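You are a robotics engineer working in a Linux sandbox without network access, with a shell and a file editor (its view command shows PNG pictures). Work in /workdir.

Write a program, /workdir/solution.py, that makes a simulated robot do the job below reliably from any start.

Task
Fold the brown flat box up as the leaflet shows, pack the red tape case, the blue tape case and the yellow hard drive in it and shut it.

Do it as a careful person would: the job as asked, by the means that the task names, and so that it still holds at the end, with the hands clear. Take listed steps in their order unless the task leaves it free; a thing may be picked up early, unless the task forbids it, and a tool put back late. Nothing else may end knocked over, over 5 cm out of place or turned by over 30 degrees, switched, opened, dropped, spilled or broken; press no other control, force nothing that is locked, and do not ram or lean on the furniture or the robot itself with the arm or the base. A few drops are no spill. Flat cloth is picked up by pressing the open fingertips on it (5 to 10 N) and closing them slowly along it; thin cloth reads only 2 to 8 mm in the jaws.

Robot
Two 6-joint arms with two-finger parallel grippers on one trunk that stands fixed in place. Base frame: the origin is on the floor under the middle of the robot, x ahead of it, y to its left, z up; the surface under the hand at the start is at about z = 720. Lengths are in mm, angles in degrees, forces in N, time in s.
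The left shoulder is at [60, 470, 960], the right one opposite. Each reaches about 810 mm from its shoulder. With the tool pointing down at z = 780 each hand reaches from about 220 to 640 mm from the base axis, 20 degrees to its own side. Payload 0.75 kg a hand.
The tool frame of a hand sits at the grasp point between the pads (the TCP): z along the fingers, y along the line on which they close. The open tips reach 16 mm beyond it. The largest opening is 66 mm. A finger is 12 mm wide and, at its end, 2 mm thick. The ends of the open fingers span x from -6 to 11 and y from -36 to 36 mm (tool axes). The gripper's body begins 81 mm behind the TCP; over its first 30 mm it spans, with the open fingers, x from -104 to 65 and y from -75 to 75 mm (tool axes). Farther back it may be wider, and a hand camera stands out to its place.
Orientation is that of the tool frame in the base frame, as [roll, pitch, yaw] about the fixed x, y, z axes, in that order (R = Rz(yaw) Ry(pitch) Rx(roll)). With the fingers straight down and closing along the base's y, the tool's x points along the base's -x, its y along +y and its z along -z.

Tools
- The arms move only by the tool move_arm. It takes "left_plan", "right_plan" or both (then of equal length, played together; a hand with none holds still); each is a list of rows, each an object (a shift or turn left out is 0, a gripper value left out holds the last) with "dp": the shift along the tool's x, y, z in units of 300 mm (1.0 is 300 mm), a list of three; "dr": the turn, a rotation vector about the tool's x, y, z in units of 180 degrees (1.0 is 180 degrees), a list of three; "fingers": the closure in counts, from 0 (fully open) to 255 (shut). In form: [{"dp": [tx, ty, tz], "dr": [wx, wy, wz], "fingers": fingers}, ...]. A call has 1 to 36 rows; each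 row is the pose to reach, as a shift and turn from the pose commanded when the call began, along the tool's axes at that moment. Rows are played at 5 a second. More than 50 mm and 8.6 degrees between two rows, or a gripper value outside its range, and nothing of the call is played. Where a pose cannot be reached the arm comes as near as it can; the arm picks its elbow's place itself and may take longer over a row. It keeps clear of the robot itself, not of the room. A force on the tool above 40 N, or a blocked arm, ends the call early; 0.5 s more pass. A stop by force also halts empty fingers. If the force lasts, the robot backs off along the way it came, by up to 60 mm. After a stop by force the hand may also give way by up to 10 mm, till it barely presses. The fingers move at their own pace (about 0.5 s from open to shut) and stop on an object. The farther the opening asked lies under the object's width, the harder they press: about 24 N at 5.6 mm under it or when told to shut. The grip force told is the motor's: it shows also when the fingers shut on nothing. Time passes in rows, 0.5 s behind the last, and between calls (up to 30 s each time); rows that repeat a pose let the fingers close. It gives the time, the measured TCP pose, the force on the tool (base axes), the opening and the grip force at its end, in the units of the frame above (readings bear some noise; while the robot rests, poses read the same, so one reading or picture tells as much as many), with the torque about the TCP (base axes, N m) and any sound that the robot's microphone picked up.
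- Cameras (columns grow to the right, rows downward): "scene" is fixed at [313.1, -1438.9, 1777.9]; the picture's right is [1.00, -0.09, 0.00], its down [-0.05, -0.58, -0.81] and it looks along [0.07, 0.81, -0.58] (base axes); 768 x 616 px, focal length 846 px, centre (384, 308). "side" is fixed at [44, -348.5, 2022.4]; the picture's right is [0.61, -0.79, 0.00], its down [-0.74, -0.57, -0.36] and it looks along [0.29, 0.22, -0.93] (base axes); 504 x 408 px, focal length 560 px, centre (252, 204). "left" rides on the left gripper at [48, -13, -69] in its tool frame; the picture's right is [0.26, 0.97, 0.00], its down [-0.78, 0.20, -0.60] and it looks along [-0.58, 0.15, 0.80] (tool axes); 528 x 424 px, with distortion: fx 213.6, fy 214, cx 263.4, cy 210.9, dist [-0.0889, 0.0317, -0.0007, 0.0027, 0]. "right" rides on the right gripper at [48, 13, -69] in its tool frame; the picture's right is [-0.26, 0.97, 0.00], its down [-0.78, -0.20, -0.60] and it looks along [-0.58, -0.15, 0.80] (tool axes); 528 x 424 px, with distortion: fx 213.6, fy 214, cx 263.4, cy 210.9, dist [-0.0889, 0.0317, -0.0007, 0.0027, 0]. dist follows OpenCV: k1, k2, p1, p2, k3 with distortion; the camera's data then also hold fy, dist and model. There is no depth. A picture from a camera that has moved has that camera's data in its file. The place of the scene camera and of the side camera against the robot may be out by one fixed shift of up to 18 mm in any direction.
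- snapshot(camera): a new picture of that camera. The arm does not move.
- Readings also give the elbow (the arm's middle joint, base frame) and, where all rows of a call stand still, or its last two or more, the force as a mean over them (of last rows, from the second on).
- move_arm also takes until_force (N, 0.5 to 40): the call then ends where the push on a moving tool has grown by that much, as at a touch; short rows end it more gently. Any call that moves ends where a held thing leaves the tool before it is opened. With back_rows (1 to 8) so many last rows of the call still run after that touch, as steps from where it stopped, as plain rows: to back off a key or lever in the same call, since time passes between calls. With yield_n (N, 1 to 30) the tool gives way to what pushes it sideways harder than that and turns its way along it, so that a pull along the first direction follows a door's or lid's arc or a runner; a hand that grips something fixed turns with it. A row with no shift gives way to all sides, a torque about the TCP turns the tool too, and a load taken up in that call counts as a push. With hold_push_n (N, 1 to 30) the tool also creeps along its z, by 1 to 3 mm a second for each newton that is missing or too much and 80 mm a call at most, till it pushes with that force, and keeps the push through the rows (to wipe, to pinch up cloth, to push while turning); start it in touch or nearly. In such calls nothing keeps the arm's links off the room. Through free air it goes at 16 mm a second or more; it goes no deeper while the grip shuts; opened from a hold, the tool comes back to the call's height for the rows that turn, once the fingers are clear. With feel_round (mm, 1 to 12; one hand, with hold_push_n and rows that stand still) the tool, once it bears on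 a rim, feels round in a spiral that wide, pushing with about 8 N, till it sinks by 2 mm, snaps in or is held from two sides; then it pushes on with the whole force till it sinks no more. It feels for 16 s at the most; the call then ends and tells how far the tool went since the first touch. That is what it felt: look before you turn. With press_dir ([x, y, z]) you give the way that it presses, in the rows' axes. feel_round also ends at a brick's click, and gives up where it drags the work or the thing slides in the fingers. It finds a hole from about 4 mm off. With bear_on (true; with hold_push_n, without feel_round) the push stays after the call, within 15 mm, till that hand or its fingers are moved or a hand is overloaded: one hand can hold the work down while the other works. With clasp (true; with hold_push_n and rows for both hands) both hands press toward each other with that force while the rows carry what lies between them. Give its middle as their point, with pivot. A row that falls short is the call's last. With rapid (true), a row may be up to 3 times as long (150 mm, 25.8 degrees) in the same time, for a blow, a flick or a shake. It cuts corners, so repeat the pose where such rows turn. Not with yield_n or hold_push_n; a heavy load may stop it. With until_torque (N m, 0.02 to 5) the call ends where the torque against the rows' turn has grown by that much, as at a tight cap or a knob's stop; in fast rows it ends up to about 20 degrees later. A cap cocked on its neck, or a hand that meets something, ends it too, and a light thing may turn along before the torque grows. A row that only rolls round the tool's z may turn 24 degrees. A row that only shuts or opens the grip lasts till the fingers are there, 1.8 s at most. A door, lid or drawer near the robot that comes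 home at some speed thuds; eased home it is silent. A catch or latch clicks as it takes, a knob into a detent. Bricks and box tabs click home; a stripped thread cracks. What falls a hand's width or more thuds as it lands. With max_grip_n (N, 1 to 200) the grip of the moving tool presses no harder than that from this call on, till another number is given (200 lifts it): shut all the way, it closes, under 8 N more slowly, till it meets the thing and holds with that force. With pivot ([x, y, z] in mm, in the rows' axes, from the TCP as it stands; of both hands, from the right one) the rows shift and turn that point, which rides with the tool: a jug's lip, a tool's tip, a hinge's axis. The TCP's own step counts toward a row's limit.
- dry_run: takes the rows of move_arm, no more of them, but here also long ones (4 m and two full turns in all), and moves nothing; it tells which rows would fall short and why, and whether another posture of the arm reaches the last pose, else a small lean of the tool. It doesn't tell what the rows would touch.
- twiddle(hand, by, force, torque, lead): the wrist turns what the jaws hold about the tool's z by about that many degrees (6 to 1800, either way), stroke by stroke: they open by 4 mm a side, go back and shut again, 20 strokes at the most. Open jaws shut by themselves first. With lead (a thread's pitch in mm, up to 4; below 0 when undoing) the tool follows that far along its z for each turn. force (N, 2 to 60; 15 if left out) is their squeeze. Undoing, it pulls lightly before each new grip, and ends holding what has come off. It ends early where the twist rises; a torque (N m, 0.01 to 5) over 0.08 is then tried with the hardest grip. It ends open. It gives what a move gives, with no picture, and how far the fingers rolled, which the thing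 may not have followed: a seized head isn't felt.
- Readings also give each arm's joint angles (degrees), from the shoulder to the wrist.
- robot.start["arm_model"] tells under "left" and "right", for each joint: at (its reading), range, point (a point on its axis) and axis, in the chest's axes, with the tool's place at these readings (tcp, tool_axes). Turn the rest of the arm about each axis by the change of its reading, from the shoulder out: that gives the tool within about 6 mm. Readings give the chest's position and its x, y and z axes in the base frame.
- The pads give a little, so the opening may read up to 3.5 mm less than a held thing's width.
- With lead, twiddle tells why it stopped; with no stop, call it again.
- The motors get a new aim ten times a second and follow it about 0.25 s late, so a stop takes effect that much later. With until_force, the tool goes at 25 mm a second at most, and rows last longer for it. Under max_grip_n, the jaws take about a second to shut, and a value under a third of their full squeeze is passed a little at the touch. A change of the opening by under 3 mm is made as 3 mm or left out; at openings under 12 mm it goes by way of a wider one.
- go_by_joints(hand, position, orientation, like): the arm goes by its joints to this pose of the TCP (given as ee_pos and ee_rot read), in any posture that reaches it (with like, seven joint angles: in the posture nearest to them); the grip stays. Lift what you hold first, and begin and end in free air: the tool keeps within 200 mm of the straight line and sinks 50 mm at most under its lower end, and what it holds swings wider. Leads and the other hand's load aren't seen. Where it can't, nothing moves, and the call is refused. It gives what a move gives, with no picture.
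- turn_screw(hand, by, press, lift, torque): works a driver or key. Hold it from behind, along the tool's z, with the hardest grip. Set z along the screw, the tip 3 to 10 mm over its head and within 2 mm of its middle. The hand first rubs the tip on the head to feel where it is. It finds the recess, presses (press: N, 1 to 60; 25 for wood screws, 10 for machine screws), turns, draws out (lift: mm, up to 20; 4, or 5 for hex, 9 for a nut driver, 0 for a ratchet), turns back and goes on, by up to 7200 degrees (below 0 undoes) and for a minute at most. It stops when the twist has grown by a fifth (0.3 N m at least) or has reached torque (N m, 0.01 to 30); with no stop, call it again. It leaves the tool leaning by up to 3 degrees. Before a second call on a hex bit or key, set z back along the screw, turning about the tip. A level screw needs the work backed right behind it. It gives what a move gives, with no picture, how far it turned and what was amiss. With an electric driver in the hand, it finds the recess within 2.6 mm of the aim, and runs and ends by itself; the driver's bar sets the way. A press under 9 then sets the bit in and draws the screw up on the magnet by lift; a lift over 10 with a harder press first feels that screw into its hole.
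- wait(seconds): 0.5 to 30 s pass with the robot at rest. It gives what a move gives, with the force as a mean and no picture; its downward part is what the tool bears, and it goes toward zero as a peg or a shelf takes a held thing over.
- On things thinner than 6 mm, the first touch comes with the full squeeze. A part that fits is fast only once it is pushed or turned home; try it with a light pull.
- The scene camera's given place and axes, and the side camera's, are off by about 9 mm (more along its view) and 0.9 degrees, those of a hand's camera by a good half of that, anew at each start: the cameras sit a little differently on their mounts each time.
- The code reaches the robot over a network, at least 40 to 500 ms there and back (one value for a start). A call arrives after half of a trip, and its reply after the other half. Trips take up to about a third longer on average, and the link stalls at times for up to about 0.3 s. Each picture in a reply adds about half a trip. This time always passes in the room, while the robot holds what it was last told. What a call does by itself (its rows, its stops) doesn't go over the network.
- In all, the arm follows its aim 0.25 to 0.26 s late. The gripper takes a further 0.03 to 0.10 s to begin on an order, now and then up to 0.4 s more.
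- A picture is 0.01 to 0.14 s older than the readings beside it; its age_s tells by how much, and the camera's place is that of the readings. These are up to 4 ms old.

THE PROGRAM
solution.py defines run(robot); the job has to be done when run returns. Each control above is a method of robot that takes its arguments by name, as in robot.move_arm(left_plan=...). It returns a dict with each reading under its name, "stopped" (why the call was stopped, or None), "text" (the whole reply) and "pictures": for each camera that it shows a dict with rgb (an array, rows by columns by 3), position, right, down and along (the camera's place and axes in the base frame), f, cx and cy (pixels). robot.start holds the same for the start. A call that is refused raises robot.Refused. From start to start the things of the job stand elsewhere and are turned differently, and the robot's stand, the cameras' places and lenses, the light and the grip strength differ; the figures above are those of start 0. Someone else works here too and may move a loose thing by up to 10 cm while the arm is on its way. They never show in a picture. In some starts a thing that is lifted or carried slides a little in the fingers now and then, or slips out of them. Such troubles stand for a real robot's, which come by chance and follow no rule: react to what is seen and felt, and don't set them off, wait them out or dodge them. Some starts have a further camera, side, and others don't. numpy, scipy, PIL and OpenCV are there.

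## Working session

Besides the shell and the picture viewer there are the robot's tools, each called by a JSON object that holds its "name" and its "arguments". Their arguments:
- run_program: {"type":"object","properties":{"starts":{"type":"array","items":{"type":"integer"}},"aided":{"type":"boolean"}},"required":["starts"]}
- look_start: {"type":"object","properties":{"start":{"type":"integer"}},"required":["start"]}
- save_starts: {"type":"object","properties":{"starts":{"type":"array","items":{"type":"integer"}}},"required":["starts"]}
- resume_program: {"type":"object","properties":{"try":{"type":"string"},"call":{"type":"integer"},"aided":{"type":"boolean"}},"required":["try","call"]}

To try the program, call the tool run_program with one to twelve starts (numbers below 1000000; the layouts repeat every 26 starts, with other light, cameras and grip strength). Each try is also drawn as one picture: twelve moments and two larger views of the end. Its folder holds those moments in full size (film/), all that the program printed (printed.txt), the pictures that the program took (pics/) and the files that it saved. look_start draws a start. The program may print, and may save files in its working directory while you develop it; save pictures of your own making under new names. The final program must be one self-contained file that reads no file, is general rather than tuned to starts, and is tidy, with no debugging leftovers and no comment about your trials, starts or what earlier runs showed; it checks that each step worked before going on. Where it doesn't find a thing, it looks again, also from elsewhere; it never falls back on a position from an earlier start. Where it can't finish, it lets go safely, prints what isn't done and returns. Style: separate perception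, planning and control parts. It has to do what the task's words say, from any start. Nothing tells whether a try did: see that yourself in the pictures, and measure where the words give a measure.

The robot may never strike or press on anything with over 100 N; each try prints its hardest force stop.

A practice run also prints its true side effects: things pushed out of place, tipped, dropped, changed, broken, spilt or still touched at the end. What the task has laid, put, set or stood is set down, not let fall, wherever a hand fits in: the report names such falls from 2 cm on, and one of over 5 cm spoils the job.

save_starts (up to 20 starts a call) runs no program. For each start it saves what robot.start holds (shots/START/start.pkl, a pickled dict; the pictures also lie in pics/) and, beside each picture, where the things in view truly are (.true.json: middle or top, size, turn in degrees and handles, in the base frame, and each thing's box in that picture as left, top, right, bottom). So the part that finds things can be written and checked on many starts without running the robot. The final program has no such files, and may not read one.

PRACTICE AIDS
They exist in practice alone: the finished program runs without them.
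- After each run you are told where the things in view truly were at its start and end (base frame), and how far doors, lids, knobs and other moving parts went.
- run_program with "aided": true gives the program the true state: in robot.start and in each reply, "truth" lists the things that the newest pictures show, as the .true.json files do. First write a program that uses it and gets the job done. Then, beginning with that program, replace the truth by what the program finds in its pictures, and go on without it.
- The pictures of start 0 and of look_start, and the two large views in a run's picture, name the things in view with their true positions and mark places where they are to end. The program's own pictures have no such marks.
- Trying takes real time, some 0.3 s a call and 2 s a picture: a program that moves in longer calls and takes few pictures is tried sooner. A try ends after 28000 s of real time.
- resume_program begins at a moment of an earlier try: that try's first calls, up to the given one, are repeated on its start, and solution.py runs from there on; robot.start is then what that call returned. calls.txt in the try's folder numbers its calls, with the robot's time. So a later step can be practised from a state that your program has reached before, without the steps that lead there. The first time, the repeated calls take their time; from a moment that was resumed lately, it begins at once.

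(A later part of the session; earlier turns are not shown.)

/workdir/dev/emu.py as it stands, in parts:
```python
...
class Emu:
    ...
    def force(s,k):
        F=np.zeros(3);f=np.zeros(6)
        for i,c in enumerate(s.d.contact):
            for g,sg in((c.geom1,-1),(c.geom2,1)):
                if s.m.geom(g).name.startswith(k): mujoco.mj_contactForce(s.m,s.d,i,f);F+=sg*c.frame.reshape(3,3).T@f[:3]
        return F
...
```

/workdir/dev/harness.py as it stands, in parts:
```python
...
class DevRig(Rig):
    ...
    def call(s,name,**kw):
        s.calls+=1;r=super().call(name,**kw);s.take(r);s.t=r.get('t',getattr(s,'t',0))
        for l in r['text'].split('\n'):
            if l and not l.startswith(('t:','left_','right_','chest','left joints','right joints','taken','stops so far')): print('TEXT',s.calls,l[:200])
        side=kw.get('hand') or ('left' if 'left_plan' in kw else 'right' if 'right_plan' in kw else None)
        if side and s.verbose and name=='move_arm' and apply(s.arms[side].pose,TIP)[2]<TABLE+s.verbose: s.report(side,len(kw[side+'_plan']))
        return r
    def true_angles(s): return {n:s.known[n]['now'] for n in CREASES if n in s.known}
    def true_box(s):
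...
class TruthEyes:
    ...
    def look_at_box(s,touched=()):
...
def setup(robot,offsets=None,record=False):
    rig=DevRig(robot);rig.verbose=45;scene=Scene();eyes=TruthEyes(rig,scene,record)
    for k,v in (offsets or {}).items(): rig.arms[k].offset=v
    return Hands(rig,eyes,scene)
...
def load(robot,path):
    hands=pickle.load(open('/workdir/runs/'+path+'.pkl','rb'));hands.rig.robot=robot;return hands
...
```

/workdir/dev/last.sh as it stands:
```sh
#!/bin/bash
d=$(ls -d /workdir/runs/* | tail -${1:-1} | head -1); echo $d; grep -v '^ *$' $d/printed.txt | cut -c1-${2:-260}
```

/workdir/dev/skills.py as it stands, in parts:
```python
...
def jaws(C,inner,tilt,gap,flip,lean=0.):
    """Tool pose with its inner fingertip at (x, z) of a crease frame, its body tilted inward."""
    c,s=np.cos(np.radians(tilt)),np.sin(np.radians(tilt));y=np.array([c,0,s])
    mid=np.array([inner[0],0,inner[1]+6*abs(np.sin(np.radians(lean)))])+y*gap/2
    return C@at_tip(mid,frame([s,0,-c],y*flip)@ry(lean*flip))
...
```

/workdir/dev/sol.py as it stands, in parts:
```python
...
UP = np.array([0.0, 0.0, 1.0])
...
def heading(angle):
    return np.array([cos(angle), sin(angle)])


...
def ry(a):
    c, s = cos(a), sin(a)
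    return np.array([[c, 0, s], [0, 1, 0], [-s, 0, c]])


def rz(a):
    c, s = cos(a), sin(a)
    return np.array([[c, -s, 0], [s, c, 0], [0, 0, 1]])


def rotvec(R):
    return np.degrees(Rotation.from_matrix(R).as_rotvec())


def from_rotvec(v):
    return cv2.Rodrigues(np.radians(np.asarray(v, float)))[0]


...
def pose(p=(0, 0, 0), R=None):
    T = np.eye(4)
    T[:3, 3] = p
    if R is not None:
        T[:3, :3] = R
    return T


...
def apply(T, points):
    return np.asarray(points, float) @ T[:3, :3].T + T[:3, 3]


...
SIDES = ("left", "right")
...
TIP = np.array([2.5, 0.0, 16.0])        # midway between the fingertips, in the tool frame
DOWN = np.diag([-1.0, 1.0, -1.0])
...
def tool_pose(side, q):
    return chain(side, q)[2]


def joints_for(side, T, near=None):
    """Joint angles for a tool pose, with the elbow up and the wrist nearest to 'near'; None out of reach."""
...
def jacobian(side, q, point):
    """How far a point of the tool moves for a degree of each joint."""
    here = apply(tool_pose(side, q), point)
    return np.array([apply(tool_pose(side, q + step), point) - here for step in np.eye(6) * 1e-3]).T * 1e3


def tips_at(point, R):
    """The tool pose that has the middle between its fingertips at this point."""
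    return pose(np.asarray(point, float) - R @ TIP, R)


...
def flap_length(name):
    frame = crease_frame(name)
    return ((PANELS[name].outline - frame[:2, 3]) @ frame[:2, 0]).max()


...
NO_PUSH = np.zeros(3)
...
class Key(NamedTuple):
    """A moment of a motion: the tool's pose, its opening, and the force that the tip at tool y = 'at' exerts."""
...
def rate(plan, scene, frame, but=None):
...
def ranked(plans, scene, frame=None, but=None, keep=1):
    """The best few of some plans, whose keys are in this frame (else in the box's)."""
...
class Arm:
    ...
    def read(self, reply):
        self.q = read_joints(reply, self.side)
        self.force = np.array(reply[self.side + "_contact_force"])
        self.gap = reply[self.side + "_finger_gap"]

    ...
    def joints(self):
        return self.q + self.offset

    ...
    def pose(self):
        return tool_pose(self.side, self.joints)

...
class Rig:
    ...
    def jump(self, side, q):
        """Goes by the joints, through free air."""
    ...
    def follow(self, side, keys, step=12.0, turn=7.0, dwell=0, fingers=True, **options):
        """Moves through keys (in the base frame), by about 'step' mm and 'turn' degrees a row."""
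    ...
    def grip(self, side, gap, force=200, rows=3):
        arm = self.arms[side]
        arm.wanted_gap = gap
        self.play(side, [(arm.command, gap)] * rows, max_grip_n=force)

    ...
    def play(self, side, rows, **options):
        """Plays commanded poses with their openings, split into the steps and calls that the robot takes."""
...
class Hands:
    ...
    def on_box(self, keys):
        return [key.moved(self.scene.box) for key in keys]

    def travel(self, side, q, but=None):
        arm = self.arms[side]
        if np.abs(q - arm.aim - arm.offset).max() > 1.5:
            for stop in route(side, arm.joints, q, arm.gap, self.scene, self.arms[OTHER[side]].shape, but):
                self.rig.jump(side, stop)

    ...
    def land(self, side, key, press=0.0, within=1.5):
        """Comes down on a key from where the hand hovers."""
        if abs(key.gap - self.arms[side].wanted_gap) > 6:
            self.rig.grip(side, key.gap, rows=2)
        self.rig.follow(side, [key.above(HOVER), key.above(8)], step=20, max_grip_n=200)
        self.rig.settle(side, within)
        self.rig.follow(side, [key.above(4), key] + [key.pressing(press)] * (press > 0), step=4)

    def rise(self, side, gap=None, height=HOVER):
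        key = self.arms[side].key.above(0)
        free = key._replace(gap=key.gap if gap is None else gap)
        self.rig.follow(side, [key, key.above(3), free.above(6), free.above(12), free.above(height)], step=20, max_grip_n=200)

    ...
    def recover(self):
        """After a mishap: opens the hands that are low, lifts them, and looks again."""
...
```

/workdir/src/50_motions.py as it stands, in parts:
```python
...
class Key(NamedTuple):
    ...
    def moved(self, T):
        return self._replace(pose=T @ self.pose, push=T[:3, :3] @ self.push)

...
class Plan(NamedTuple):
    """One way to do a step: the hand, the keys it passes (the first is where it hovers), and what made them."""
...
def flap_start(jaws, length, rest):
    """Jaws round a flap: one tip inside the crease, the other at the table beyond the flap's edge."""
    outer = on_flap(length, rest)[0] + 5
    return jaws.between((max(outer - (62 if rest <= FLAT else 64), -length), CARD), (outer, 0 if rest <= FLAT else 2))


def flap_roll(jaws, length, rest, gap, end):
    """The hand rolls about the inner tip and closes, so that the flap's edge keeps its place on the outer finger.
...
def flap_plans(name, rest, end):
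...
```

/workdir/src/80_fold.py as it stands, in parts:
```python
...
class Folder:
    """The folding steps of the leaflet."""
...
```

```bash
cd /workdir; dev/last.sh 1 200 | grep -v " [rl][14] tip.* 1[012]\] miss" | head -150
```

```text
/workdir/runs/024_start17
45 r5 tip [120 -1 2] miss [1 -1 0] F [-5 -7 20] gap 61 | box [400, -77] -178.0 
46 r1 tip [117 -1 1] miss [2 -1 -0] F [-3 -5 20] gap 53 | box [397, -77] -178.0 
47 r4 tip [117 -1 7] miss [0 -1 0] F [2 1 20] gap 52 | box [397, -78] -178.0 rs=14
48 r7 tip [105 -1 14] miss [-3 0 -3] F [-1 -1 16] gap 36 | box [394, -78] -178.0 rs=9
49 r8 tip [120 -1 19] miss [-3 -1 0] F [-7 -6 5] gap 66 | box [398, -77] -178.0 
54 look box [397, -78] -178.0 
62 r4 tip [-1 2 3] miss [-1 2 0] F [1 -0 21] gap 0 | box [397, -77] -178.0 
63 r4 tip [-1 2 3] miss [8 -3 -0] F [11 6 19] gap 0 | box [408, -73] -178.0 
64 r2 tip [-1 2 3] miss [8 -3 -0] F [12 6 18] gap 0 | box [408, -73] -178.0 
76 r4 tip [119 1 9] miss [1 1 -0] F [1 2 2] gap 62 | box [410, -73] -178.0 
77 r5 tip [119 1 2] miss [1 1 0] F [-2 0 21] gap 62 | box [410, -73] -178.0 
78 r1 tip [116 1 2] miss [-0 1 0] F [-2 1 20] gap 53 | box [407, -73] -178.0 
79 r4 tip [115 1 7] miss [-0 1 0] F [2 2 19] gap 52 | box [407, -73] -178.0 rs=23
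80 r5 tip [111 1 15] miss [-1 1 1] F [4 5 21] gap 49 | box [407, -73] -178.0 rs=47
81 r6 tip [118 1 19] miss [-5 0 0] F [-6 -4 4] gap 66 | box [411, -72] -178.0 rs=19
86 look box [410, -72] -178.0 
96 r5 tip [117 31 4] miss [1 1 -0] F [-4 -3 16] gap 66 | box [410, -72] -178.0 
97 r15 tip [97 31 21] miss [0 2 0] F [4 4 23] gap 45 | box [409, -72] -178.0 rs=83
98 r8 tip [113 31 20] miss [-3 0 0] F [-6 -4 5] gap 66 | box [413, -71] -178.0 rs=44
103 look box [413, -71] -178.0 
110 r4 tip [1 1 9] miss [1 1 -2] F [2 1 1] gap 0 | box [413, -71] -178.0 
111 r4 tip [1 2 3] miss [0 1 0] F [2 0 20] gap 0 | box [414, -70] -178.0 
112 r4 tip [4 5 3] miss [0 -2 0] F [-5 -6 4] gap 0 | box [396, -103] -176.0 
113 r2 tip [4 5 3] miss [1 -1 0] F [-5 -6 3] gap 0 | box [395, -104] -176.0 
126 r1 tip [107 31 9] miss [-0 1 -2] F [2 2 2] gap 64 | box [395, -104] -176.0 
127 r1 tip [107 32 8] miss [0 2 -2] F [-1 -1 -4] gap 64 | box [395, -104] -176.0 
128 r1 tip [107 31 9] miss [0 1 -1] F [-2 -2 -2] gap 64 | box [395, -104] -176.0 
129 r5 tip [108 31 2] miss [1 1 -0] F [-2 -1 20] gap 64 | box [395, -104] -176.0 
130 r14 tip [86 31 16] miss [-1 1 -2] F [6 5 22] gap 32 | box [395, -104] -176.0 rs=115
TEXT 131 stopped in row 12 (right hand): the held thing left the tool; the commanded pose is now the measured one
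131 r17 tip [80 31 8] miss [0 1 -1] F [3 2 2] gap 12 | box [394, -104] -176.0 rs=150 rfe=-37 rbe=-37
the right side: the right arm was stopped: stopped in row 12 (right hand): the held thing left the tool; the commanded pose is now the measured one
132 r11 tip [109 33 20] miss [-2 1 1] F [-5 -4 -3] gap 66 | box [400, -102] -176.0 rs=78 rfe=-20 rbe=-21
137 look box [400, -102] -176.0 
144 r4 tip [106 -1 34] miss [-0 -1 1] F [-1 -0 2] gap 25 | box [400, -102] -176.0 
145 r2 tip [106 -1 26] miss [-0 -1 1] F [0 -1 2] gap 25 | box [400, -102] -176.0 
146 r3 tip [106 -1 26] miss [-0 -1 1] F [-0 1 8] gap 2 | box [400, -102] -176.0 
147 r4 tip [106 -1 26] miss [0 -2 1] F [-1 -5 -1] gap 2 | box [420, -160] 174.0 
148 r2 tip [106 1 26] miss [-0 -1 1] F [-1 -2 -2] gap 25 | box [420, -160] 174.0 
160 r4 tip [-118 31 7] miss [1 1 -3] F [3 2 1] gap 62 | box [420, -160] 174.0 
161 r1 tip [-119 31 6] miss [0 1 -3] F [-1 -2 -3] gap 62 | box [420, -160] 174.0 
162 r1 tip [-120 30 13] miss [-1 -0 3] F [-4 -2 -2] gap 62 | box [420, -160] 174.0 
164 r5 tip [-120 29 2] miss [-1 -1 0] F [-7 -3 22] gap 62 | box [420, -160] 174.0 
165 r1 tip [-117 29 2] miss [2 -1 0] F [-1 -0 22] gap 55 | box [420, -160] 174.0 
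166 r4 tip [-117 28 7] miss [3 0 -0] F [-2 -2 4] gap 47 | box [418, -161] 174.0 
167 r7 tip [-101 29 9] miss [9 2 -8] F [-1 -1 1] gap 13 | box [421, -162] 174.0 
168 r11 tip [-123 28 19] miss [4 0 0] F [10 7 20] gap 65 | box [419, -161] 174.0 
173 look box [421, -161] 174.0 
179 r4 tip [-120 30 8] miss [-1 -0 -1] F [1 -1 1] gap 62 | box [421, -161] 174.0 
180 r1 tip [-119 31 7] miss [-0 1 -2] F [-6 -4 -2] gap 62 | box [421, -161] 174.0 
183 r5 tip [-120 31 2] miss [-1 1 0] F [1 -1 22] gap 61 | box [421, -161] 174.0 
184 r1 tip [-117 31 2] miss [-0 1 0] F [1 -0 20] gap 55 | box [423, -161] 174.0 
185 r4 tip [-116 31 7] miss [0 1 1] F [-9 -6 9] gap 54 | box [423, -161] 174.0 ls=14
186 r7 tip [-104 31 12] miss [8 2 -5] F [2 -3 9] gap 28 | box [422, -161] 174.0 ls=0
187 r9 tip [-121 32 19] miss [4 1 0] F [10 7 19] gap 66 | box [418, -161] 174.0 
192 look box [419, -160] 174.0 
198 r4 tip [-117 31 6] miss [2 1 -3] F [4 4 1] gap 62 | box [419, -160] 174.0 
199 r1 tip [-119 30 6] miss [-0 -0 -3] F [-5 -3 -3] gap 62 | box [419, -160] 174.0 
202 r5 tip [-118 32 2] miss [1 2 0] F [4 2 22] gap 61 | box [419, -160] 174.0 
203 r1 tip [-117 32 2] miss [-1 2 0] F [2 2 20] gap 55 | box [422, -160] 174.0 
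204 r4 tip [-116 32 7] miss [0 2 0] F [-6 -4 11] gap 55 | box [422, -160] 174.0 ls=14
205 r7 tip [-107 32 15] miss [4 2 -2] F [0 -3 12] gap 42 | box [422, -161] 174.0 
206 r7 tip [-118 31 19] miss [3 1 1] F [9 7 19] gap 65 | box [419, -160] 174.0 
211 look box [421, -160] 174.0 
217 r4 tip [-115 31 7] miss [2 1 -4] F [5 3 1] gap 66 | box [421, -160] 174.0 
218 r1 tip [-118 28 8] miss [-1 -2 -3] F [-6 -5 -2] gap 66 | box [421, -160] 174.0 
220 r5 tip [-117 32 2] miss [-0 1 -0] F [-2 -3 28] gap 66 | box [421, -160] 174.0 
221 r14 tip [-103 31 22] miss [-1 1 1] F [-7 -4 17] gap 47 | box [421, -160] 174.0 ls=74
222 r7 tip [-120 31 19] miss [2 1 1] F [6 4 17] gap 65 | box [414, -160] 174.0 ls=36
227 look box [414, -160] 174.0 
234 r5 tip [-109 33 2] miss [1 2 -0] F [2 1 24] gap 66 | box [414, -159] 174.0 
235 r14 tip [-88 32 16] miss [3 1 -2] F [2 -1 21] gap 34 | box [415, -159] 174.0 ls=110
236 r8 tip [-106 31 19] miss [2 1 1] F [8 5 18] gap 65 | box [412, -160] 174.0 ls=55
241 look box [414, -160] 174.0 
247 r4 tip [-99 2 8] miss [1 2 -2] F [3 2 1] gap 66 | box [414, -160] 174.0 
248 r1 tip [-101 -0 8] miss [-1 -0 -3] F [-6 -5 -3] gap 66 | box [414, -160] 174.0 
251 r5 tip [-102 1 3] miss [-2 1 0] F [-4 -4 26] gap 66 | box [414, -160] 174.0 
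252 r12 tip [-82 0 17] miss [1 0 -0] F [-0 -1 21] gap 36 | box [414, -160] 174.0 ls=114
TEXT 253 stopped in row 17 (right hand): the held thing left the tool; the commanded pose is now the measured one
253 r17 tip [-76 0 13] miss [-1 1 2] F [-0 0 0] gap 20 | box [414, -161] 174.0 tilt1 ls=142 lfe=-20 lbe=-20
the left side: the right arm was stopped: stopped in row 17 (right hand): the held thing left the tool; the commanded pose is now the measured one
254 r10 tip [-99 -0 19] miss [3 -1 1] F [4 4 14] gap 65 | box [411, -160] 174.0 ls=81
259 look box [412, -159] 174.0 
saved sides at call 259 t 297.3
266 r4 tip [-105 35 33] miss [0 0 -1] F [-2 -2 2] gap 25 | box [412, -159] 174.0 
267 r2 tip [-105 36 23] miss [1 1 -2] F [1 1 2] gap 25 | box [412, -159] 174.0 
268 r3 tip [-105 36 22] miss [1 2 -4] F [5 3 3] gap 2 | box [411, -159] 174.0 
269 r8 tip [-106 36 23] miss [1 0 -2] F [8 3 1] gap 2 | box [410, -196] -167.0 
270 r2 tip [-106 36 23] miss [1 0 -2] F [5 2 2] gap 25 | box [411, -196] -167.0 
283 l4 tip [-59 -149 8] miss [1 -1 -3] F [3 -4 3] gap 0 | box [411, -196] -167.0 
284 l5 tip [-59 -148 3] miss [1 0 0] F [-3 6 18] gap 0 | box [411, -197] -167.0 
291 r4 tip [145 -98 22] miss [-0 -0 0] F [4 3 1] gap 0 | box [411, -196] -167.0 
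292 r27 tip [94 -105 35] miss [-10 -6 13] F [-8 -6 7] gap 0 | box [462, -196] -149.0 rs=75 rfe=64
297 look box [462, -196] -149.0 rs=78 rfe=32
304 r4 tip [110 -113 23] miss [-1 -0 1] F [-1 0 2] gap 0 | box [462, -196] -149.0 
305 r16 tip [71 -45 23] miss [-1 -1 1] F [-3 -1 -2] gap 0 | box [462, -196] -149.0 rs=75 rfe=144
310 look box [462, -196] -149.0 rfe=77
317 r4 tip [138 92 23] miss [-1 2 1] F [-1 1 2] gap 0 | box [462, -196] -149.0 
318 r27 tip [71 45 23] miss [-1 1 1] F [-4 0 -2] gap 0 | box [462, -196] -149.0 rbe=141
323 look box [462, -195] -149.0 rbe=75
331 r4 tip [108 -1 36] miss [-1 -1 2] F [-0 -1 2] gap 25 | box [462, -196] -149.0 
332 r2 tip [109 -0 27] miss [1 -0 1] F [2 0 3] gap 25 | box [462, -196] -149.0 
333 r3 tip [109 0 27] miss [1 -0 0] F [2 2 3] gap 2 | box [462, -196] -149.0 
334 r4 tip [109 -1 28] miss [-2 -2 1] F [2 1 2] gap 2 | box [444, -194] -159.0 
335 r2 tip [108 -0 27] miss [-2 -2 1] F [1 1 2] gap 25 | box [443, -194] -159.0 
348 l5 tip [61 -149 8] miss [1 1 1] F [-1 9 20] gap 0 | box [444, -195] -159.0 
355 r4 tip [-145 -98 20] miss [1 -2 -2] F [6 2 1] gap 0 | box [444, -194] -159.0 
356 r27 tip [-104 -119 35] miss [3 -18 13] F [6 -6 10] gap 0 | box [399, -225] -177.0 ls=73 lfe=32
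361 look box [399, -225] -177.0 ls=81 lfe=8
368 r4 tip [-130 -108 21] miss [-1 1 -1] F [-1 -1 1] gap 0 | box [399, -225] -177.0 
369 r16 tip [-96 -77 32] miss [-4 -5 10] F [3 0 0] gap 0 | box [373, -236] 174.0 ls=76 lfe=132
374 look box [373, -236] 174.0 ls=81 lfe=70
381 r4 tip [-139 93 23] miss [-1 1 1] F [-1 0 1] gap 0 | box [373, -235] 174.0 
382 r27 tip [-74 44 23] miss [-1 -0 1] F [3 2 2] gap 0 | box [373, -235] 174.0 ls=79 lbe=144
387 look box [373, -235] 174.0 ls=76 lbe=79
saved ears at call 388 t 451.3
394 r2 tip [-107 -1 79] miss [0 -1 -1] F [-0 0 1] gap 25 | box [373, -236] 174.0 
395 r4 tip [-107 -2 33] miss [0 -2 0] F [-1 -0 1] gap 25 | box [373, -236] 174.0 
396 r2 tip [-107 -2 24] miss [1 -2 -0] F [-2 -0 1] gap 25 | box [373, -236] 174.0 
397 r3 tip [-107 -1 24] miss [1 -2 -1] F [-3 -1 9] gap 2 | box [373, -236] 174.0 
398 r12 tip [-108 -1 24] miss [-1 2 -1] F [7 3 1] gap 2 | box [354, -178] -166.0 
399 r2 tip [-108 -2 24] miss [-0 1 -1] F [7 2 2] gap 25 | box [353, -178] -166.0 
400 r7 tip [-108 -2 81] miss [-1 -0 1] F [-0 1 -3] gap 25 | box [353, -178] -166.0 
411 r2 tip [9 44 73] miss [-1 -1 0] F [-3 -2 -3] gap 0 | box [353, -178] -166.0 
413 r5 tip [11 45 3] miss [1 -1 0] F [-0 -0 24] gap 0 | box [354, -177] -166.0 
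419 l2 tip [0 -144 87] miss [-0 1 -2] F [1 -3 2] gap 66 | box [354, -177] -166.0 
420 l4 tip [1 -146 25] miss [1 -1 -2] F [2 -4 2] gap 66 | box [354, -177] -166.0 
421 l1 tip [-0 -145 26] miss [-0 1 -1] F [-2 6 -2] gap 66 | box [354, -177] -166.0 
422 l2 tip [-1 -146 19] miss [-1 -1 1] F [1 -6 6] gap 66 | box [354, -177] -166.0 
423 l18 tip [2 -153 24] miss [-0 0 -1] F [-1 1 2] gap 66 | box [355, -180] -167.0 to=5 in=10
424 l7 tip [2 -153 96] miss [-1 -0 1] F [1 -1 -2] gap 66 | box [355, -180] -167.0 
428 look box [355, -180] -167.0 
434 l4 tip [-1 -146 25] miss [-1 -1 -2] F [2 -5 2] gap 66 | box [355, -180] -167.0 
435 l1 tip [-1 -144 27] miss [-1 1 -0] F [-2 2 -3] gap 66 | box [355, -180] -167.0 
436 l1 tip [-0 -146 26] miss [-0 -1 -1] F [-3 4 -3] gap 66 | box [355, -180] -167.0 
437 l2 tip [0 -147 19] miss [0 -2 1] F [3 -9 5] gap 66 | box [355, -180] -167.0 
438 l18 tip [-1 -149 24] miss [-1 0 -1] F [-0 1 2] gap 66 | box [355, -180] -167.0 
439 l7 tip [-2 -150 96] miss [-2 -1 1] F [1 -1 -2] gap 66 | box [355, -180] -167.0 
443 look box [355, -180] -167.0 
448 l5 tip [-0 -146 26] miss [-0 -1 -1] F [2 -5 2] gap 66 | box [355, -180] -167.0 
449 l2 tip [-0 -146 20] miss [-0 -0 1] F [1 -8 5] gap 66 | box [355, -180] -167.0 
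450 l18 tip [-1 -149 24] miss [-1 1 -1] F [-0 1 1] gap 66 | box [355, -180] -167.0 
451 l7 tip [-1 -150 95] miss [-1 -0 0] F [-0 -0 -3] gap 66 | box [355, -180] -167.0 
455 look box [355, -180] -167.0 
460 l5 tip [-1 -146 26] miss [-1 -0 -1] F [2 -4 2] gap 66 | box [355, -180] -167.0 
461 l2 tip [-1 -146 20] miss [-1 -0 1] F [2 -9 6] gap 66 | box [355, -180] -167.0 
462 l18 tip [-1 -150 23] miss [-1 0 -2] F [0 1 1] gap 66 | box [355, -180] -167.0 
463 l7 tip [-2 -151 95] miss [-2 -1 -0] F [1 -1 -2] gap 66 | box [355, -180] -167.0 
467 look box [355, -180] -167.0 
```

```bash
cd /workdir
cat > solution.py <<'E'
import sys; sys.path.insert(0,'/workdir/dev')
from harness import *
@guard
def run(robot):
    import exp
    old,kw=pickle.load(open('/workdir/runs/007_start17/cal.pkl','rb'))
    hands=setup(robot,{k:a.offset for k,a in old.arm.items()});rig=hands.rig;rig.calls=153;F=Folder(hands);hands.eyes.look_at_box();S=hands.scene
    name='left side';L=flap_length(name);side='right';arm=rig.arms[side];rig.verbose=40
    plan=[p for p in flap_plans(name,0,143) if p.side==side];c=ranked(plan,S)[0];jaws=c.plan.style
    for k in SIDES: rig.jump(k,rig.arms[k].joints)
    for push in (15,15,20,10):
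        rig.jump(side,c.joints[0]);hands.eyes.look_at_box();print('--- push',push)
        start=flap_start(jaws,L,0).moved(S.box)
        hands.land(side,start)
        opt=lambda:dict(hold_push_n=push,press_dir=list(-arm.command[2,:3]))
        rig.play(side,[(arm.command,start.gap)]*4,**opt())
        rig.grip(side,0,force=13,rows=1)
        keys=hands.on_box([k._replace(push=NO_PUSH) for k in flap_roll(jaws,L,0,arm.gap,180).values()])
        out=(S.box@jaws.crease)[:3,0];shift=pose(out*((apply(arm.pose,TIP)-apply(keys[0].pose,TIP))@out));keys=[k.moved(shift) for k in keys]
        rig.follow(side,keys[:5],turn=5,fingers=False,**opt())
        rig.follow(side,keys[3::-1],turn=5,fingers=False,**opt())
        arm.wanted_gap=arm.gap;rig.verbose=100;hands.rise(side,62,30);rig.verbose=40
E
```

```text
(no output)
```

{"name": "resume_program", "arguments": {"try": "024_start17", "call": 153, "aided": true}}

```text
start 17: the program ran to its end; ended at 193 s after 14 calls; force stops 0; side effects: none; picture: runs/025_start17/film.png
truly, at the start (base frame, mm): brown flat box middle [400.0, -77.0, 721.0], turned -178.0 degrees; red tape case middle [481.0, 347.0, 740.0], turned 28.0 degrees; brown flat box inside top [400.0, -79.0, 723.0], turned -178.0 degrees; blue tape case middle [521.0, 272.0, 740.0], turned 28.0 degrees; yellow hard drive middle [561.0, 197.0, 740.0], turned 28.0 degrees; brown flat box right side middle [277.0, -81.0, 721.0], turned to 0.0 degrees (shut 90.0, open 0.0); brown flat box right front ear middle [274.0, 19.0, 721.0], turned to -0.0 degrees (shut 90.0, open 0.0); brown flat box right back ear middle [280.0, -178.0, 721.0], turned to 0.0 degrees (shut 90.0, open 0.0); brown flat box front wall middle [397.0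, 21.0, 721.0], turned to -0.0 degrees (shut 90.0, open 0.0); brown flat box wall top middle [397.0, 46.0, 721.0], turned to -0.0 degrees (shut 90.0, open 0.0); brown flat box back wall middle [403.0, -176.0, 721.0], turned to -0.0 degrees (shut 90.0, open 0.0); brown flat box inner wall middle [396.0, 70.0, 721.0], turned to 0.0 degrees (shut 90.0, open 0.0); brown flat box right lid wing middle [293.0, -275.0, 721.0], turned to 0.0 degrees (shut 90.0, open 0.0); brown flat box lid middle [406.0, -269.0, 721.0], turned to 0.0 degrees (shut 90.0, open 0.0); brown flat box left side middle [523.0, -74.0, 721.0], turned to 0.0 degrees (shut 90.0, open 0.0); small work board middle [521.0, 272.0, 726.0], turned 28.0 degrees
truly, at the end (base frame, mm): brown flat box middle [474.0, -152.0, 721.0], turned 170.0 degrees; red tape case middle [481.0, 347.0, 740.0], turned 28.0 degrees; brown flat box inside top [474.0, -154.0, 723.0], turned 170.0 degrees; blue tape case middle [521.0, 272.0, 740.0], turned 28.0 degrees; yellow hard drive middle [561.0, 197.0, 740.0], turned 28.0 degrees; brown flat box left side middle [595.0, -174.0, 721.0], turned to -0.0 degrees (shut 90.0, open 0.0); brown flat box left back ear middle [577.0, -270.0, 722.0], turned to 0.6 degrees (shut 90.0, open 0.0); brown flat box back wall middle [456.0, -249.0, 721.0], turned to 0.0 degrees (shut 90.0, open 0.0); brown flat box left front ear middle [613.0, -76.0, 722.0], turned to 0.6 degrees (shut 90.0, open 0.0); brown flat box front wall middle [492.0, -55.0, 722.0], turned to 0.2 degrees (shut 90.0, open 0.0); brown flat box left lid wing middle [551.0, -363.0, 722.0], turned to 0.1 degrees (shut 90.0, open 0.0); brown flat box lid middle [440.0, -340.0, 721.0], turned to -0.0 degrees (shut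 90.0, open 0.0); brown flat box right side middle [370.0, -133.0, 743.0], turned to 77.5 degrees (shut 90.0, open 0.0); brown flat box wall top middle [496.0, -31.0, 722.0], turned to -0.0 degrees (shut 90.0, open 0.0); brown flat box right back ear middle [344.0, -226.0, 741.0], turned to -20.6 degrees (shut 90.0, open 0.0); brown flat box inner wall middle [501.0, -7.0, 722.0], turned to -0.0 degrees (shut 90.0, open 0.0)
truly, parts that move: brown flat box right side turns from 90 (shut) to 0 (open) degrees: 0 at the start, 0 to 149.7 on the way, 77.5 at the end; brown flat box right front ear turns from 90 (shut) to 0 (open) degrees: -0 at the start, -37.2 to -0 on the way, -20.4 at the end; brown flat box right back ear turns from 90 (shut) to 0 (open) degrees: 0 at the start, -37.1 to 0.1 on the way, -20.6 at the end; brown flat box front wall turns from 90 (shut) to 0 (open) degrees: -0 at the start, -0 to 0.6 on the way, 0.2 at the end; brown flat box wall top turns from 90 (shut) to 0 (open) degrees: -0 at the start, -0 to -0 on the way, -0 at the end; brown flat box back wall turns from 90 (shut) to 0 (open) degrees: -0 at the start, -0 to 0.2 on the way, 0 at the end; brown flat box inner wall turns from 90 (shut) to 0 (open) degrees: 0 at the start, 0 to 0 on the way, -0 at the end; brown flat box right lid wing turns from 90 (shut) to 0 (open) degrees: 0 at the start, 0 to 1 on the way, 0.9 at the end
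```

```bash
cd /workdir; dev/last.sh 1 240 | head -70
```

```text
/workdir/runs/025_start17
--- push 15
159 r4 tip [-120 30 9] miss [-1 -0 -0] F [-1 -1 1] gap 62 | box [420, -160] 174.0 rs=78 rfe=-20 rbe=-21
160 r2 tip [-119 31 2] miss [-0 1 1] F [6 5 7] gap 61 | box [420, -160] 174.0 
161 r4 tip [-120 30 2] miss [-1 0 0] F [14 10 19] gap 60 | box [420, -160] 174.0 
162 r1 tip [-118 30 2] miss [-4 -3 0] F [7 5 18] gap 53 | box [425, -159] 175.0 
163 r5 tip [-109 30 7] miss [-8 -8 -1] F [1 1 2] gap 18 | box [443, -154] 173.0 
164 r4 tip [-106 30 3] miss [-11 -10 2] F [13 7 26] gap 0 | box [450, -151] 173.0 
165 r5 tip [-75 38 5] miss [-1 0 -26] F [-0 -1 -1] gap 62 | box [474, -152] 170.0 
--- push 15
Traceback (most recent call last):
  File "/workdir/dev/harness.py", line 66, in run
    try: main(robot)
         ~~~~^^^^^^^
  File "solution.py", line 14, in run
    hands.land(side,start)
    ~~~~~~~~~~^^^^^^^^^^^^
  File "/workdir/dev/sol.py", line 997, in land
    self.rig.follow(side, [key.above(HOVER), key.above(8)], step=20, max_grip_n=200)
    ~~~~~~~~~~~~~~~^^^^^^^^^^^^^^^^^^^^^^^^^^^^^^^^^^^^^^^^^^^^^^^^^^^^^^^^^^^^^^^^^
  File "/workdir/dev/sol.py", line 932, in follow
    rows.append((tool_pose(side, arm.command_for(between)), arm.wanted_gap))
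                                 ~~~~~~~~~~~~~~~^^^^^^^^^
  File "/workdir/dev/sol.py", line 861, in command_for
    raise Mishap(f"a pose is out of the {self.side} hand's reach")
sol.Mishap: a pose is out of the right hand's reach
```

```bash
cd /workdir; python3 - <<'E'
s=open('dev/harness.py').read()
s=s.replace("""    def true_angles(s)""","""    def log(s,side,r,tag=''):
        a=s.arms[side];c=joints_for(side,a.command,a.q);T=tool_pose(side,a.q)
        Jr=np.array([rotvec(tool_pose(side,a.q+d)[:3,:3]@T[:3,:3].T) for d in np.eye(6)*1e-3]).T*1e3
        tau=jacobian(side,a.q,np.zeros(3)).T@a.force*np.degrees(1e-3)+Jr.T@np.array(r[side+'_torque'])
        s.__dict__.setdefault('data',[]).append(dict(tag=tag,side=side,cmd=c,q=a.q.copy(),tau=tau,F=a.force.copy(),aim=a.aim.copy(),sense=a.sense.copy(),load=a.load.copy(),push=a.push.copy()))
    def true_angles(s)""")
s=s.replace("s.calls+=1;r=super().call(name,**kw);","s.calls+=1;r=super().call(name,**kw);s.last=r;")
open('dev/harness.py','w').write(s)
E
cat > solution.py <<'E'
import sys; sys.path.insert(0,'/workdir/dev')
from harness import *
@guard
def run(robot):
    import exp
    old,kw=pickle.load(open('/workdir/runs/007_start17/cal.pkl','rb'))
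    hands=setup(robot,{k:a.offset for k,a in old.arm.items()});rig=hands.rig;rig.calls=34;rig.verbose=0;side='right';arm=rig.arms[side]
    def go(k,tag,**kw):
        rig.follow(side,[k],**kw);rig.log(side,rig.last,tag);d=rig.data[-1]
        print('%-8s'%tag,'cmd-q',(d['cmd']-d['q'])[[0,1,2,4]].round(2).tolist(),'tau',d['tau'][[0,1,2,4]].round(1).tolist(),'dq',(d['q']-d['aim'])[[1,2]].round(2).tolist(),'F',d['F'],'sense',d['sense'][[1,2]],'z %.1f'%(apply(arm.pose,TIP)[2]-720))
    P=np.array([470,-130,723.]);K=lambda t,z=0,p=0:Key(tips_at(P+UP*z,rz(40)@ry(t)@DOWN@rz(90)),0.,-UP*p)
    rig.jump(side,joints_for(side,K(0,60).pose));rig.grip(side,0)
    for z in (30,20,30,40,20,8): go(K(0,z),'z%d'%z)
    for p in (0,7,14,21,28,21,14,7,0,7,20): go(K(0,0,p),'p%d'%p)
    for t in (-4,-8,-20,-16,-12,0,10,0): go(K(t,0,20),'t%d'%t)
    for p in (10,0): go(K(0,0,p),'p%d'%p)
    for z in (4,10,20): go(K(0,z),'z%d'%z)
    for t in (-4,-8,-20,-16,-12,0,10,0): go(K(t,20),'free t%d'%t)
    pickle.dump(rig.data,open('data.pkl','wb'))
E
```

```text
(no output)
```

{"name": "resume_program", "arguments": {"try": "007_start17", "call": 34, "aided": true}}

```text
start 17: the program ran to its end; ended at 84 s after 40 calls; force stops 0; side effects: none; picture: runs/026_start17/film.png
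truly, at the start (base frame, mm): brown flat box middle [400.0, -77.0, 721.0], turned -178.0 degrees; red tape case middle [481.0, 347.0, 740.0], turned 28.0 degrees; brown flat box inside top [400.0, -79.0, 723.0], turned -178.0 degrees; blue tape case middle [521.0, 272.0, 740.0], turned 28.0 degrees; yellow hard drive middle [561.0, 197.0, 740.0], turned 28.0 degrees; brown flat box right side middle [277.0, -81.0, 721.0], turned to 0.0 degrees (shut 90.0, open 0.0); brown flat box right front ear middle [274.0, 19.0, 721.0], turned to -0.0 degrees (shut 90.0, open 0.0); brown flat box right back ear middle [280.0, -178.0, 721.0], turned to 0.0 degrees (shut 90.0, open 0.0); brown flat box front wall middle [397.0, 21.0, 721.0], turned to -0.0 degrees (shut 90.0, open 0.0); brown flat box wall top middle [397.0, 46.0, 721.0], turned to -0.0 degrees (shut 90.0, open 0.0); brown flat box back wall middle [403.0, -176.0, 721.0], turned to -0.0 degrees (shut 90.0, open 0.0); brown flat box inner wall middle [396.0, 70.0, 721.0], turned to 0.0 degrees (shut 90.0, open 0.0); brown flat box right lid wing middle [293.0, -275.0, 721.0], turned to 0.0 degrees (shut 90.0, open 0.0); brown flat box lid middle [406.0, -269.0, 721.0], turned to 0.0 degrees (shut 90.0, open 0.0); brown flat box left side middle [523.0, -74.0, 721.0], turned to 0.0 degrees (shut 90.0, open 0.0); small work board middle [521.0, 272.0, 726.0], turned 28.0 degrees
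truly, at the end (base frame, mm): brown flat box middle [399.0, -78.0, 721.0], turned -178.0 degrees; red tape case middle [481.0, 347.0, 740.0], turned 28.0 degrees; brown flat box inside top [399.0, -80.0, 723.0], turned -178.0 degrees; blue tape case middle [521.0, 272.0, 740.0], turned 28.0 degrees; yellow hard drive middle [561.0, 197.0, 740.0], turned 28.0 degrees; brown flat box left back ear middle [525.0, -172.0, 722.0], turned to 0.2 degrees (shut 90.0, open 0.0); brown flat box left side middle [522.0, -75.0, 722.0], turned to 0.2 degrees (shut 90.0, open 0.0); brown flat box back wall middle [402.0, -177.0, 722.0], turned to 0.0 degrees (shut 90.0, open 0.0); brown flat box left lid wing middle [518.0, -269.0, 722.0], turned to 0.0 degrees (shut 90.0, open 0.0); brown flat box lid middle [405.0, -270.0, 722.0], turned to -0.0 degrees (shut 90.0, open 0.0); brown flat box left front ear middle [519.0, 26.0, 722.0], turned to -0.0 degrees (shut 90.0, open 0.0); brown flat box front wall middle [396.0, 20.0, 722.0], turned to 0.2 degrees (shut 90.0, open 0.0); brown flat box wall top middle [395.0, 45.0, 722.0], turned to -0.0 degrees (shut 90.0, open 0.0); brown flat box right back ear middle [279.0, -180.0, 722.0], turned to 0.1 degrees (shut 90.0, open 0.0); brown flat box right side middle [276.0, -82.0, 722.0], turned to 0.0 degrees (shut 90.0, open 0.0); brown flat box inner wall middle [395.0, 69.0, 722.0], turned to -0.0 degrees (shut 90.0, open 0.0)
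truly, parts that move: brown flat box right side turns from 90 (shut) to 0 (open) degrees: 0 at the start, 0 to 0 on the way, 0 at the end; brown flat box right front ear turns from 90 (shut) to 0 (open) degrees: -0 at the start, -0 to -0 on the way, -0 at the end; brown flat box right back ear turns from 90 (shut) to 0 (open) degrees: 0 at the start, 0 to 0.1 on the way, 0.1 at the end; brown flat box front wall turns from 90 (shut) to 0 (open) degrees: -0 at the start, -0 to 0.2 on the way, 0.2 at the end; brown flat box wall top turns from 90 (shut) to 0 (open) degrees: -0 at the start, -0 to -0 on the way, -0 at the end; brown flat box back wall turns from 90 (shut) to 0 (open) degrees: -0 at the start, -0 to 0.2 on the way, 0 at the end; brown flat box inner wall turns from 90 (shut) to 0 (open) degrees: 0 at the start, 0 to 0 on the way, -0 at the end; brown flat box right lid wing turns from 90 (shut) to 0 (open) degrees: 0 at the start, 0 to 0 on the way, 0 at the end
```

```bash
cd /workdir; dev/last.sh 1 240 | head -70
```

```text
/workdir/runs/026_start17
z30      cmd-q [0.08, -0.13, -0.19, -0.05] tau [-0.4, -0.8, -0.5, -0.0] dq [-0.02, 0.19] F [1.1 0.  1.4] sense [1. 1.] z 32.3
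z20      cmd-q [0.07, -0.17, -0.21, 0.01] tau [-0.2, -0.3, -0.2, -0.0] dq [0.02, 0.21] F [0.6 0.1 0.6] sense [1. 1.] z 21.9
z30      cmd-q [0.08, -3.09, -0.5, 0.23] tau [0.2, 1.2, 0.4, -0.2] dq [0.13, 0.42] F [ 0.3  0.7 -2.6] sense [-1.   0.8] z 29.9
z40      cmd-q [0.07, -2.92, -0.73, 0.11] tau [0.4, 1.1, 0.4, -0.2] dq [-0.04, 0.36] F [-0.2  0.6 -2.3] sense [-1.   0.1] z 41.7
z20      cmd-q [0.05, -0.18, -0.19, 0.0] tau [-0.3, -0.7, -0.5, -0.0] dq [0.03, 0.19] F [0.9 0.1 1.2] sense [1. 1.] z 21.9
z8       cmd-q [0.05, -0.27, -0.36, -0.42] tau [0.3, 0.1, 0.8, 0.6] dq [0.12, 0.18] F [-2.4 -1.2  1. ] sense [1.  0.6] z 9.1
p0       cmd-q [0.05, -0.12, -0.45, -0.66] tau [0.3, -0.2, 1.3, 1.2] dq [-0.03, -0.02] F [-4.6 -3.   2.8] sense [ 1.  -0.1] z 3.4
p7       cmd-q [-0.0, 0.51, 0.55, -0.31] tau [-0.1, -9.1, -5.2, -0.6] dq [0.06, -0.16] F [ 2.7  2.  15.9] sense [1. 1.] z 3.2
p14      cmd-q [0.01, 1.52, 0.33, 0.41] tau [-0.3, -11.7, -7.1, -1.1] dq [-0.23, 0.45] F [ 4.7  3.1 19.7] sense [1. 1.] z 3.2
p21      cmd-q [0.01, 2.25, 0.72, 0.4] tau [-0.6, -13.2, -7.8, -1.2] dq [-0.24, 0.45] F [ 4.8  2.7 22.3] sense [1. 1.] z 3.3
p28      cmd-q [0.02, 2.96, 1.09, 0.42] tau [-0.2, -16.1, -9.3, -1.3] dq [-0.24, 0.47] F [ 4.7  3.6 27.5] sense [1. 1.] z 3.2
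p21      cmd-q [0.02, -0.53, -0.2, 0.04] tau [-0.0, -0.3, 0.5, 0.4] dq [-0.29, 0.53] F [-2.1 -1.8  1.4] sense [-1. -1.] z 3.3
p14      cmd-q [-0.04, -1.24, -0.54, -0.23] tau [-0.6, 0.8, 1.8, 1.1] dq [-0.29, 0.48] F [-3.7 -4.5  0.8] sense [-1. -1.] z 3.6
p7       cmd-q [-0.01, -1.91, -0.8, -0.1] tau [-0.2, 1.3, 1.3, 0.6] dq [-0.34, 0.35] F [-1.7 -2.  -1.3] sense [-1. -1.] z 4.6
p0       cmd-q [0.0, -2.69, -0.67, -0.26] tau [-0.2, 1.0, 0.5, 0.1] dq [-0.28, -0.17] F [ 0.4 -0.2 -1.7] sense [-1. -1.] z 6.4
p7       cmd-q [0.01, 0.6, 0.38, -0.23] tau [-0.4, -7.6, -3.8, -0.0] dq [-0.04, 0.01] F [ 1.2  0.  14.1] sense [1. 1.] z 3.3
p20      cmd-q [0.03, 1.99, 0.97, -0.05] tau [-0.4, -14.1, -7.6, -0.6] dq [-0.09, 0.15] F [ 3.2  1.6 25.2] sense [1. 1.] z 3.2
t-4      cmd-q [-0.05, -0.49, 0.46, 0.37] tau [-0.1, -6.3, -5.5, -2.0] dq [-0.35, 0.68] F [7.  5.8 8.1] sense [-1.  1.] z 3.3
t-8      cmd-q [-0.07, -0.62, 0.96, -0.24] tau [-0.2, -6.3, -5.1, -1.7] dq [-0.14, 0.21] F [5.8 4.6 8.7] sense [-1.  1.] z 3.2
t-20     cmd-q [-0.14, -0.34, 1.08, -0.1] tau [-0.2, -6.9, -6.2, -2.3] dq [-0.19, 0.16] F [7.1 5.5 9.3] sense [-1.  1.] z 3.3
t-16     cmd-q [-0.08, 2.23, -0.18, 0.52] tau [0.6, -8.7, -2.6, 0.2] dq [-0.33, 0.56] F [-6.  -3.6 19.2] sense [ 1. -1.] z 2.9
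t-12     cmd-q [-0.12, 2.2, -0.17, 0.38] tau [-0.1, -9.7, -2.6, 0.8] dq [-0.31, 0.53] F [-6.7 -5.8 22.1] sense [ 1. -1.] z 3.0
t0       cmd-q [-0.03, 2.4, -0.77, 0.55] tau [0.1, -9.7, -2.1, 2.1] dq [-0.5, 1.05] F [-8.2 -6.3 22.6] sense [ 1. -1.] z 3.0
t10      cmd-q [-0.01, 2.31, -0.66, -0.13] tau [0.0, -9.7, -1.4, 3.6] dq [-0.41, 0.86] F [-10.6  -8.8  24.1] sense [ 1. -1.] z 3.3
t0       cmd-q [-0.13, -0.84, 0.94, -1.09] tau [-0.1, -6.2, -3.8, -0.5] dq [-0.08, 0.18] F [ 2.6  1.9 10.6] sense [-1.  1.] z 2.9
p10      cmd-q [-0.08, -1.62, -0.52, -0.28] tau [0.1, 1.1, 1.4, 0.7] dq [-0.33, 0.24] F [-2.6 -2.  -0.7] sense [-1. -1.] z 5.0
p0       cmd-q [-0.13, -2.67, -0.42, -0.21] tau [-0.3, 0.6, 0.3, 0.1] dq [-0.29, -0.42] F [ 0.3 -0.4 -0.9] sense [-1. -1.] z 7.6
z4       cmd-q [-0.1, -2.75, -0.49, 0.81] tau [0.4, -0.1, -1.9, -1.5] dq [-0.21, -0.19] F [ 5.4  5.4 -2.9] sense [-1.  -0.6] z 9.8
z10      cmd-q [-0.09, -3.0, -0.35, 0.18] tau [-0.1, 1.3, -0.2, -0.7] dq [0.04, -0.16] F [ 2.5  1.8 -3.8] sense [-1.  -0.2] z 13.4
z20      cmd-q [-0.11, -3.05, 0.01, 0.4] tau [0.2, 0.1, -1.5, -1.3] dq [0.09, -0.38] F [ 4.4  4.2 -2.8] sense [-1.   0.1] z 24.0
free t-4 cmd-q [-0.15, -2.92, 0.16, -0.43] tau [0.6, -0.2, -1.6, -1.1] dq [0.03, -0.16] F [ 4.   4.8 -1.9] sense [-1.  1.] z 23.5
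free t-8 cmd-q [-0.2, -3.1, 0.57, -0.78] tau [0.1, -0.0, -1.4, -0.9] dq [0.29, -0.57] F [ 4.1  3.6 -1.8] sense [-1.  1.] z 22.8
free t-20 cmd-q [-0.23, -2.81, 0.47, -0.83] tau [-0.0, 0.5, -1.0, -0.6] dq [0.23, -0.47] F [ 3.6  2.9 -2.7] sense [-1.  1.] z 22.6
free t-16 cmd-q [-0.06, -0.1, -0.99, 0.5] tau [-0.1, 0.2, 1.4, 0.8] dq [-0.05, 0.15] F [-3.5 -3.2  1.3] sense [ 1. -1.] z 22.9
free t-12 cmd-q [-0.02, -0.14, -0.92, 0.37] tau [0.1, -0.0, 1.3, 0.8] dq [-0.01, 0.08] F [-4.1 -3.2  1.8] sense [ 1. -1.] z 22.8
free t0  cmd-q [0.03, 0.11, -1.49, 0.9] tau [-0.0, 0.4, 1.7, 1.2] dq [-0.26, 0.65] F [-4.9 -4.2  1.6] sense [ 1. -1.] z 22.4
free t10 cmd-q [0.09, -0.16, -1.13, 0.59] tau [-0.2, 0.7, 1.8, 1.5] dq [0.01, 0.29] F [-5.5 -5.1  1.5] sense [ 1. -1.] z 21.5
free t0  cmd-q [-0.03, -3.1, 0.63, -0.8] tau [0.5, 0.1, -1.5, -1.2] dq [0.13, -0.63] F [ 4.4  4.8 -2.4] sense [-1.  1.] z 24.7
```

```bash
cd /workdir; cat > solution.py <<'E'
import sys; sys.path.insert(0,'/workdir/dev')
from harness import *
@guard
def run(robot):
    import exp
    old,kw=pickle.load(open('/workdir/runs/007_start17/cal.pkl','rb'))
    hands=setup(robot,{k:a.offset for k,a in old.arm.items()});rig=hands.rig;rig.calls=34;rig.verbose=0;side='right';arm=rig.arms[side];S=hands.scene;hands.eyes.look_at_box()
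    rng=np.random.default_rng(0);rig.grip(side,0)
    def go(k,tag,**kw):
        q0=arm.q.copy();rig.follow(side,k,**kw);rig.log(side,rig.last,tag);rig.data[-1]['q0']=q0
    n=0
    while n<16:
        P=np.array([rng.uniform(290,560),rng.uniform(-200,0),723.]);R=rz(rng.uniform(0,360))@ry(rng.uniform(0,35))@DOWN@rz(rng.uniform(0,360))
        ax=[np.r_[heading(a),0] for a in rng.uniform(0,360)+np.array([0,90])]
        K=lambda v,z=0,p=0:Key(tips_at(P+UP*z,from_rotvec(v)@R),0.,-UP*p)
        V=[ax[0]*10,-ax[0]*10,ax[1]*10+UP*8,-ax[1]*10-UP*8]
        c=rate(Plan(side,[K([0,0,0],60)]+[K(v) for v in V]),S,np.eye(4))
        if c.room<4 or abs(P[0]-400)>135 : continue
        n+=1
        try:
            hands.travel(side,c.joints[0]);rig.log(side,rig.last,'jump')
            go([K([0,0,0],25)],'free')
            for v in V: go([K(v,25)],'free')
            p=(12,20,26)[n%3]
            go([K([0,0,0],8),K([0,0,0],3),K([0,0,0],3,p*.6)],'land',step=5)
            for v in V: go([K(v,3,p)],'press',turn=5)
            go([K(V[-1],3),K(V[-1],60)],'free')
        except Mishap as e: print(e);hands.recover()
    pickle.dump(rig.data,open('data.pkl','wb'))
E
```

```text
(no output)
```

{"name": "resume_program", "arguments": {"try": "007_start17", "call": 34, "aided": true}}

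```text
start 17: the program ran to its end; ended at 354 s after 194 calls; force stops 0; side effects: none; picture: runs/027_start17/film.png
truly, at the start (base frame, mm): brown flat box middle [400.0, -77.0, 721.0], turned -178.0 degrees; red tape case middle [481.0, 347.0, 740.0], turned 28.0 degrees; brown flat box inside top [400.0, -79.0, 723.0], turned -178.0 degrees; blue tape case middle [521.0, 272.0, 740.0], turned 28.0 degrees; yellow hard drive middle [561.0, 197.0, 740.0], turned 28.0 degrees; brown flat box right side middle [277.0, -81.0, 721.0], turned to 0.0 degrees (shut 90.0, open 0.0); brown flat box right front ear middle [274.0, 19.0, 721.0], turned to -0.0 degrees (shut 90.0, open 0.0); brown flat box right back ear middle [280.0, -178.0, 721.0], turned to 0.0 degrees (shut 90.0, open 0.0); brown flat box front wall middle [397.0, 21.0, 721.0], turned to -0.0 degrees (shut 90.0, open 0.0); brown flat box wall top middle [397.0, 46.0, 721.0], turned to -0.0 degrees (shut 90.0, open 0.0); brown flat box back wall middle [403.0, -176.0, 721.0], turned to -0.0 degrees (shut 90.0, open 0.0); brown flat box inner wall middle [396.0, 70.0, 721.0], turned to 0.0 degrees (shut 90.0, open 0.0); brown flat box right lid wing middle [293.0, -275.0, 721.0], turned to 0.0 degrees (shut 90.0, open 0.0); brown flat box lid middle [406.0, -269.0, 721.0], turned to 0.0 degrees (shut 90.0, open 0.0); brown flat box left side middle [523.0, -74.0, 721.0], turned to 0.0 degrees (shut 90.0, open 0.0); small work board middle [521.0, 272.0, 726.0], turned 28.0 degrees
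truly, at the end (base frame, mm): brown flat box middle [379.0, -98.0, 721.0], turned -177.0 degrees; red tape case middle [481.0, 347.0, 740.0], turned 28.0 degrees; brown flat box inside top [379.0, -99.0, 723.0], turned -177.0 degrees; blue tape case middle [521.0, 272.0, 740.0], turned 28.0 degrees; yellow hard drive middle [561.0, 197.0, 740.0], turned 28.0 degrees; brown flat box left back ear middle [506.0, -190.0, 722.0], turned to 0.1 degrees (shut 90.0, open 0.0); brown flat box back wall middle [383.0, -196.0, 722.0], turned to 0.0 degrees (shut 90.0, open 0.0); brown flat box left side middle [502.0, -92.0, 722.0], turned to 0.2 degrees (shut 90.0, open 0.0); brown flat box left lid wing middle [500.0, -287.0, 722.0], turned to 0.1 degrees (shut 90.0, open 0.0); brown flat box lid middle [387.0, -289.0, 722.0], turned to -0.0 degrees (shut 90.0, open 0.0); brown flat box left front ear middle [497.0, 8.0, 722.0], turned to 0.1 degrees (shut 90.0, open 0.0); brown flat box front wall middle [374.0, 1.0, 722.0], turned to 0.1 degrees (shut 90.0, open 0.0); brown flat box right back ear middle [260.0, -201.0, 722.0], turned to 0.1 degrees (shut 90.0, open 0.0); brown flat box right side middle [256.0, -103.0, 722.0], turned to 0.2 degrees (shut 90.0, open 0.0); brown flat box wall top middle [373.0, 25.0, 722.0], turned to 0.1 degrees (shut 90.0, open 0.0); brown flat box right lid wing middle [274.0, -297.0, 722.0], turned to 0.2 degrees (shut 90.0, open 0.0)
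truly, parts that move: brown flat box right side turns from 90 (shut) to 0 (open) degrees: 0 at the start, 0 to 0.2 on the way, 0.2 at the end; brown flat box right front ear turns from 90 (shut) to 0 (open) degrees: -0 at the start, -0 to -0 on the way, 0 at the end; brown flat box right back ear turns from 90 (shut) to 0 (open) degrees: 0 at the start, 0 to 0.1 on the way, 0.1 at the end; brown flat box front wall turns from 90 (shut) to 0 (open) degrees: -0 at the start, -0 to 0.1 on the way, 0.1 at the end; brown flat box wall top turns from 90 (shut) to 0 (open) degrees: -0 at the start, -0 to 0.1 on the way, 0.1 at the end; brown flat box back wall turns from 90 (shut) to 0 (open) degrees: -0 at the start, -0.1 to 0.1 on the way, 0 at the end; brown flat box inner wall turns from 90 (shut) to 0 (open) degrees: 0 at the start, 0 to 0 on the way, 0 at the end; brown flat box right lid wing turns from 90 (shut) to 0 (open) degrees: 0 at the start, 0 to 0.2 on the way, 0.2 at the end
```

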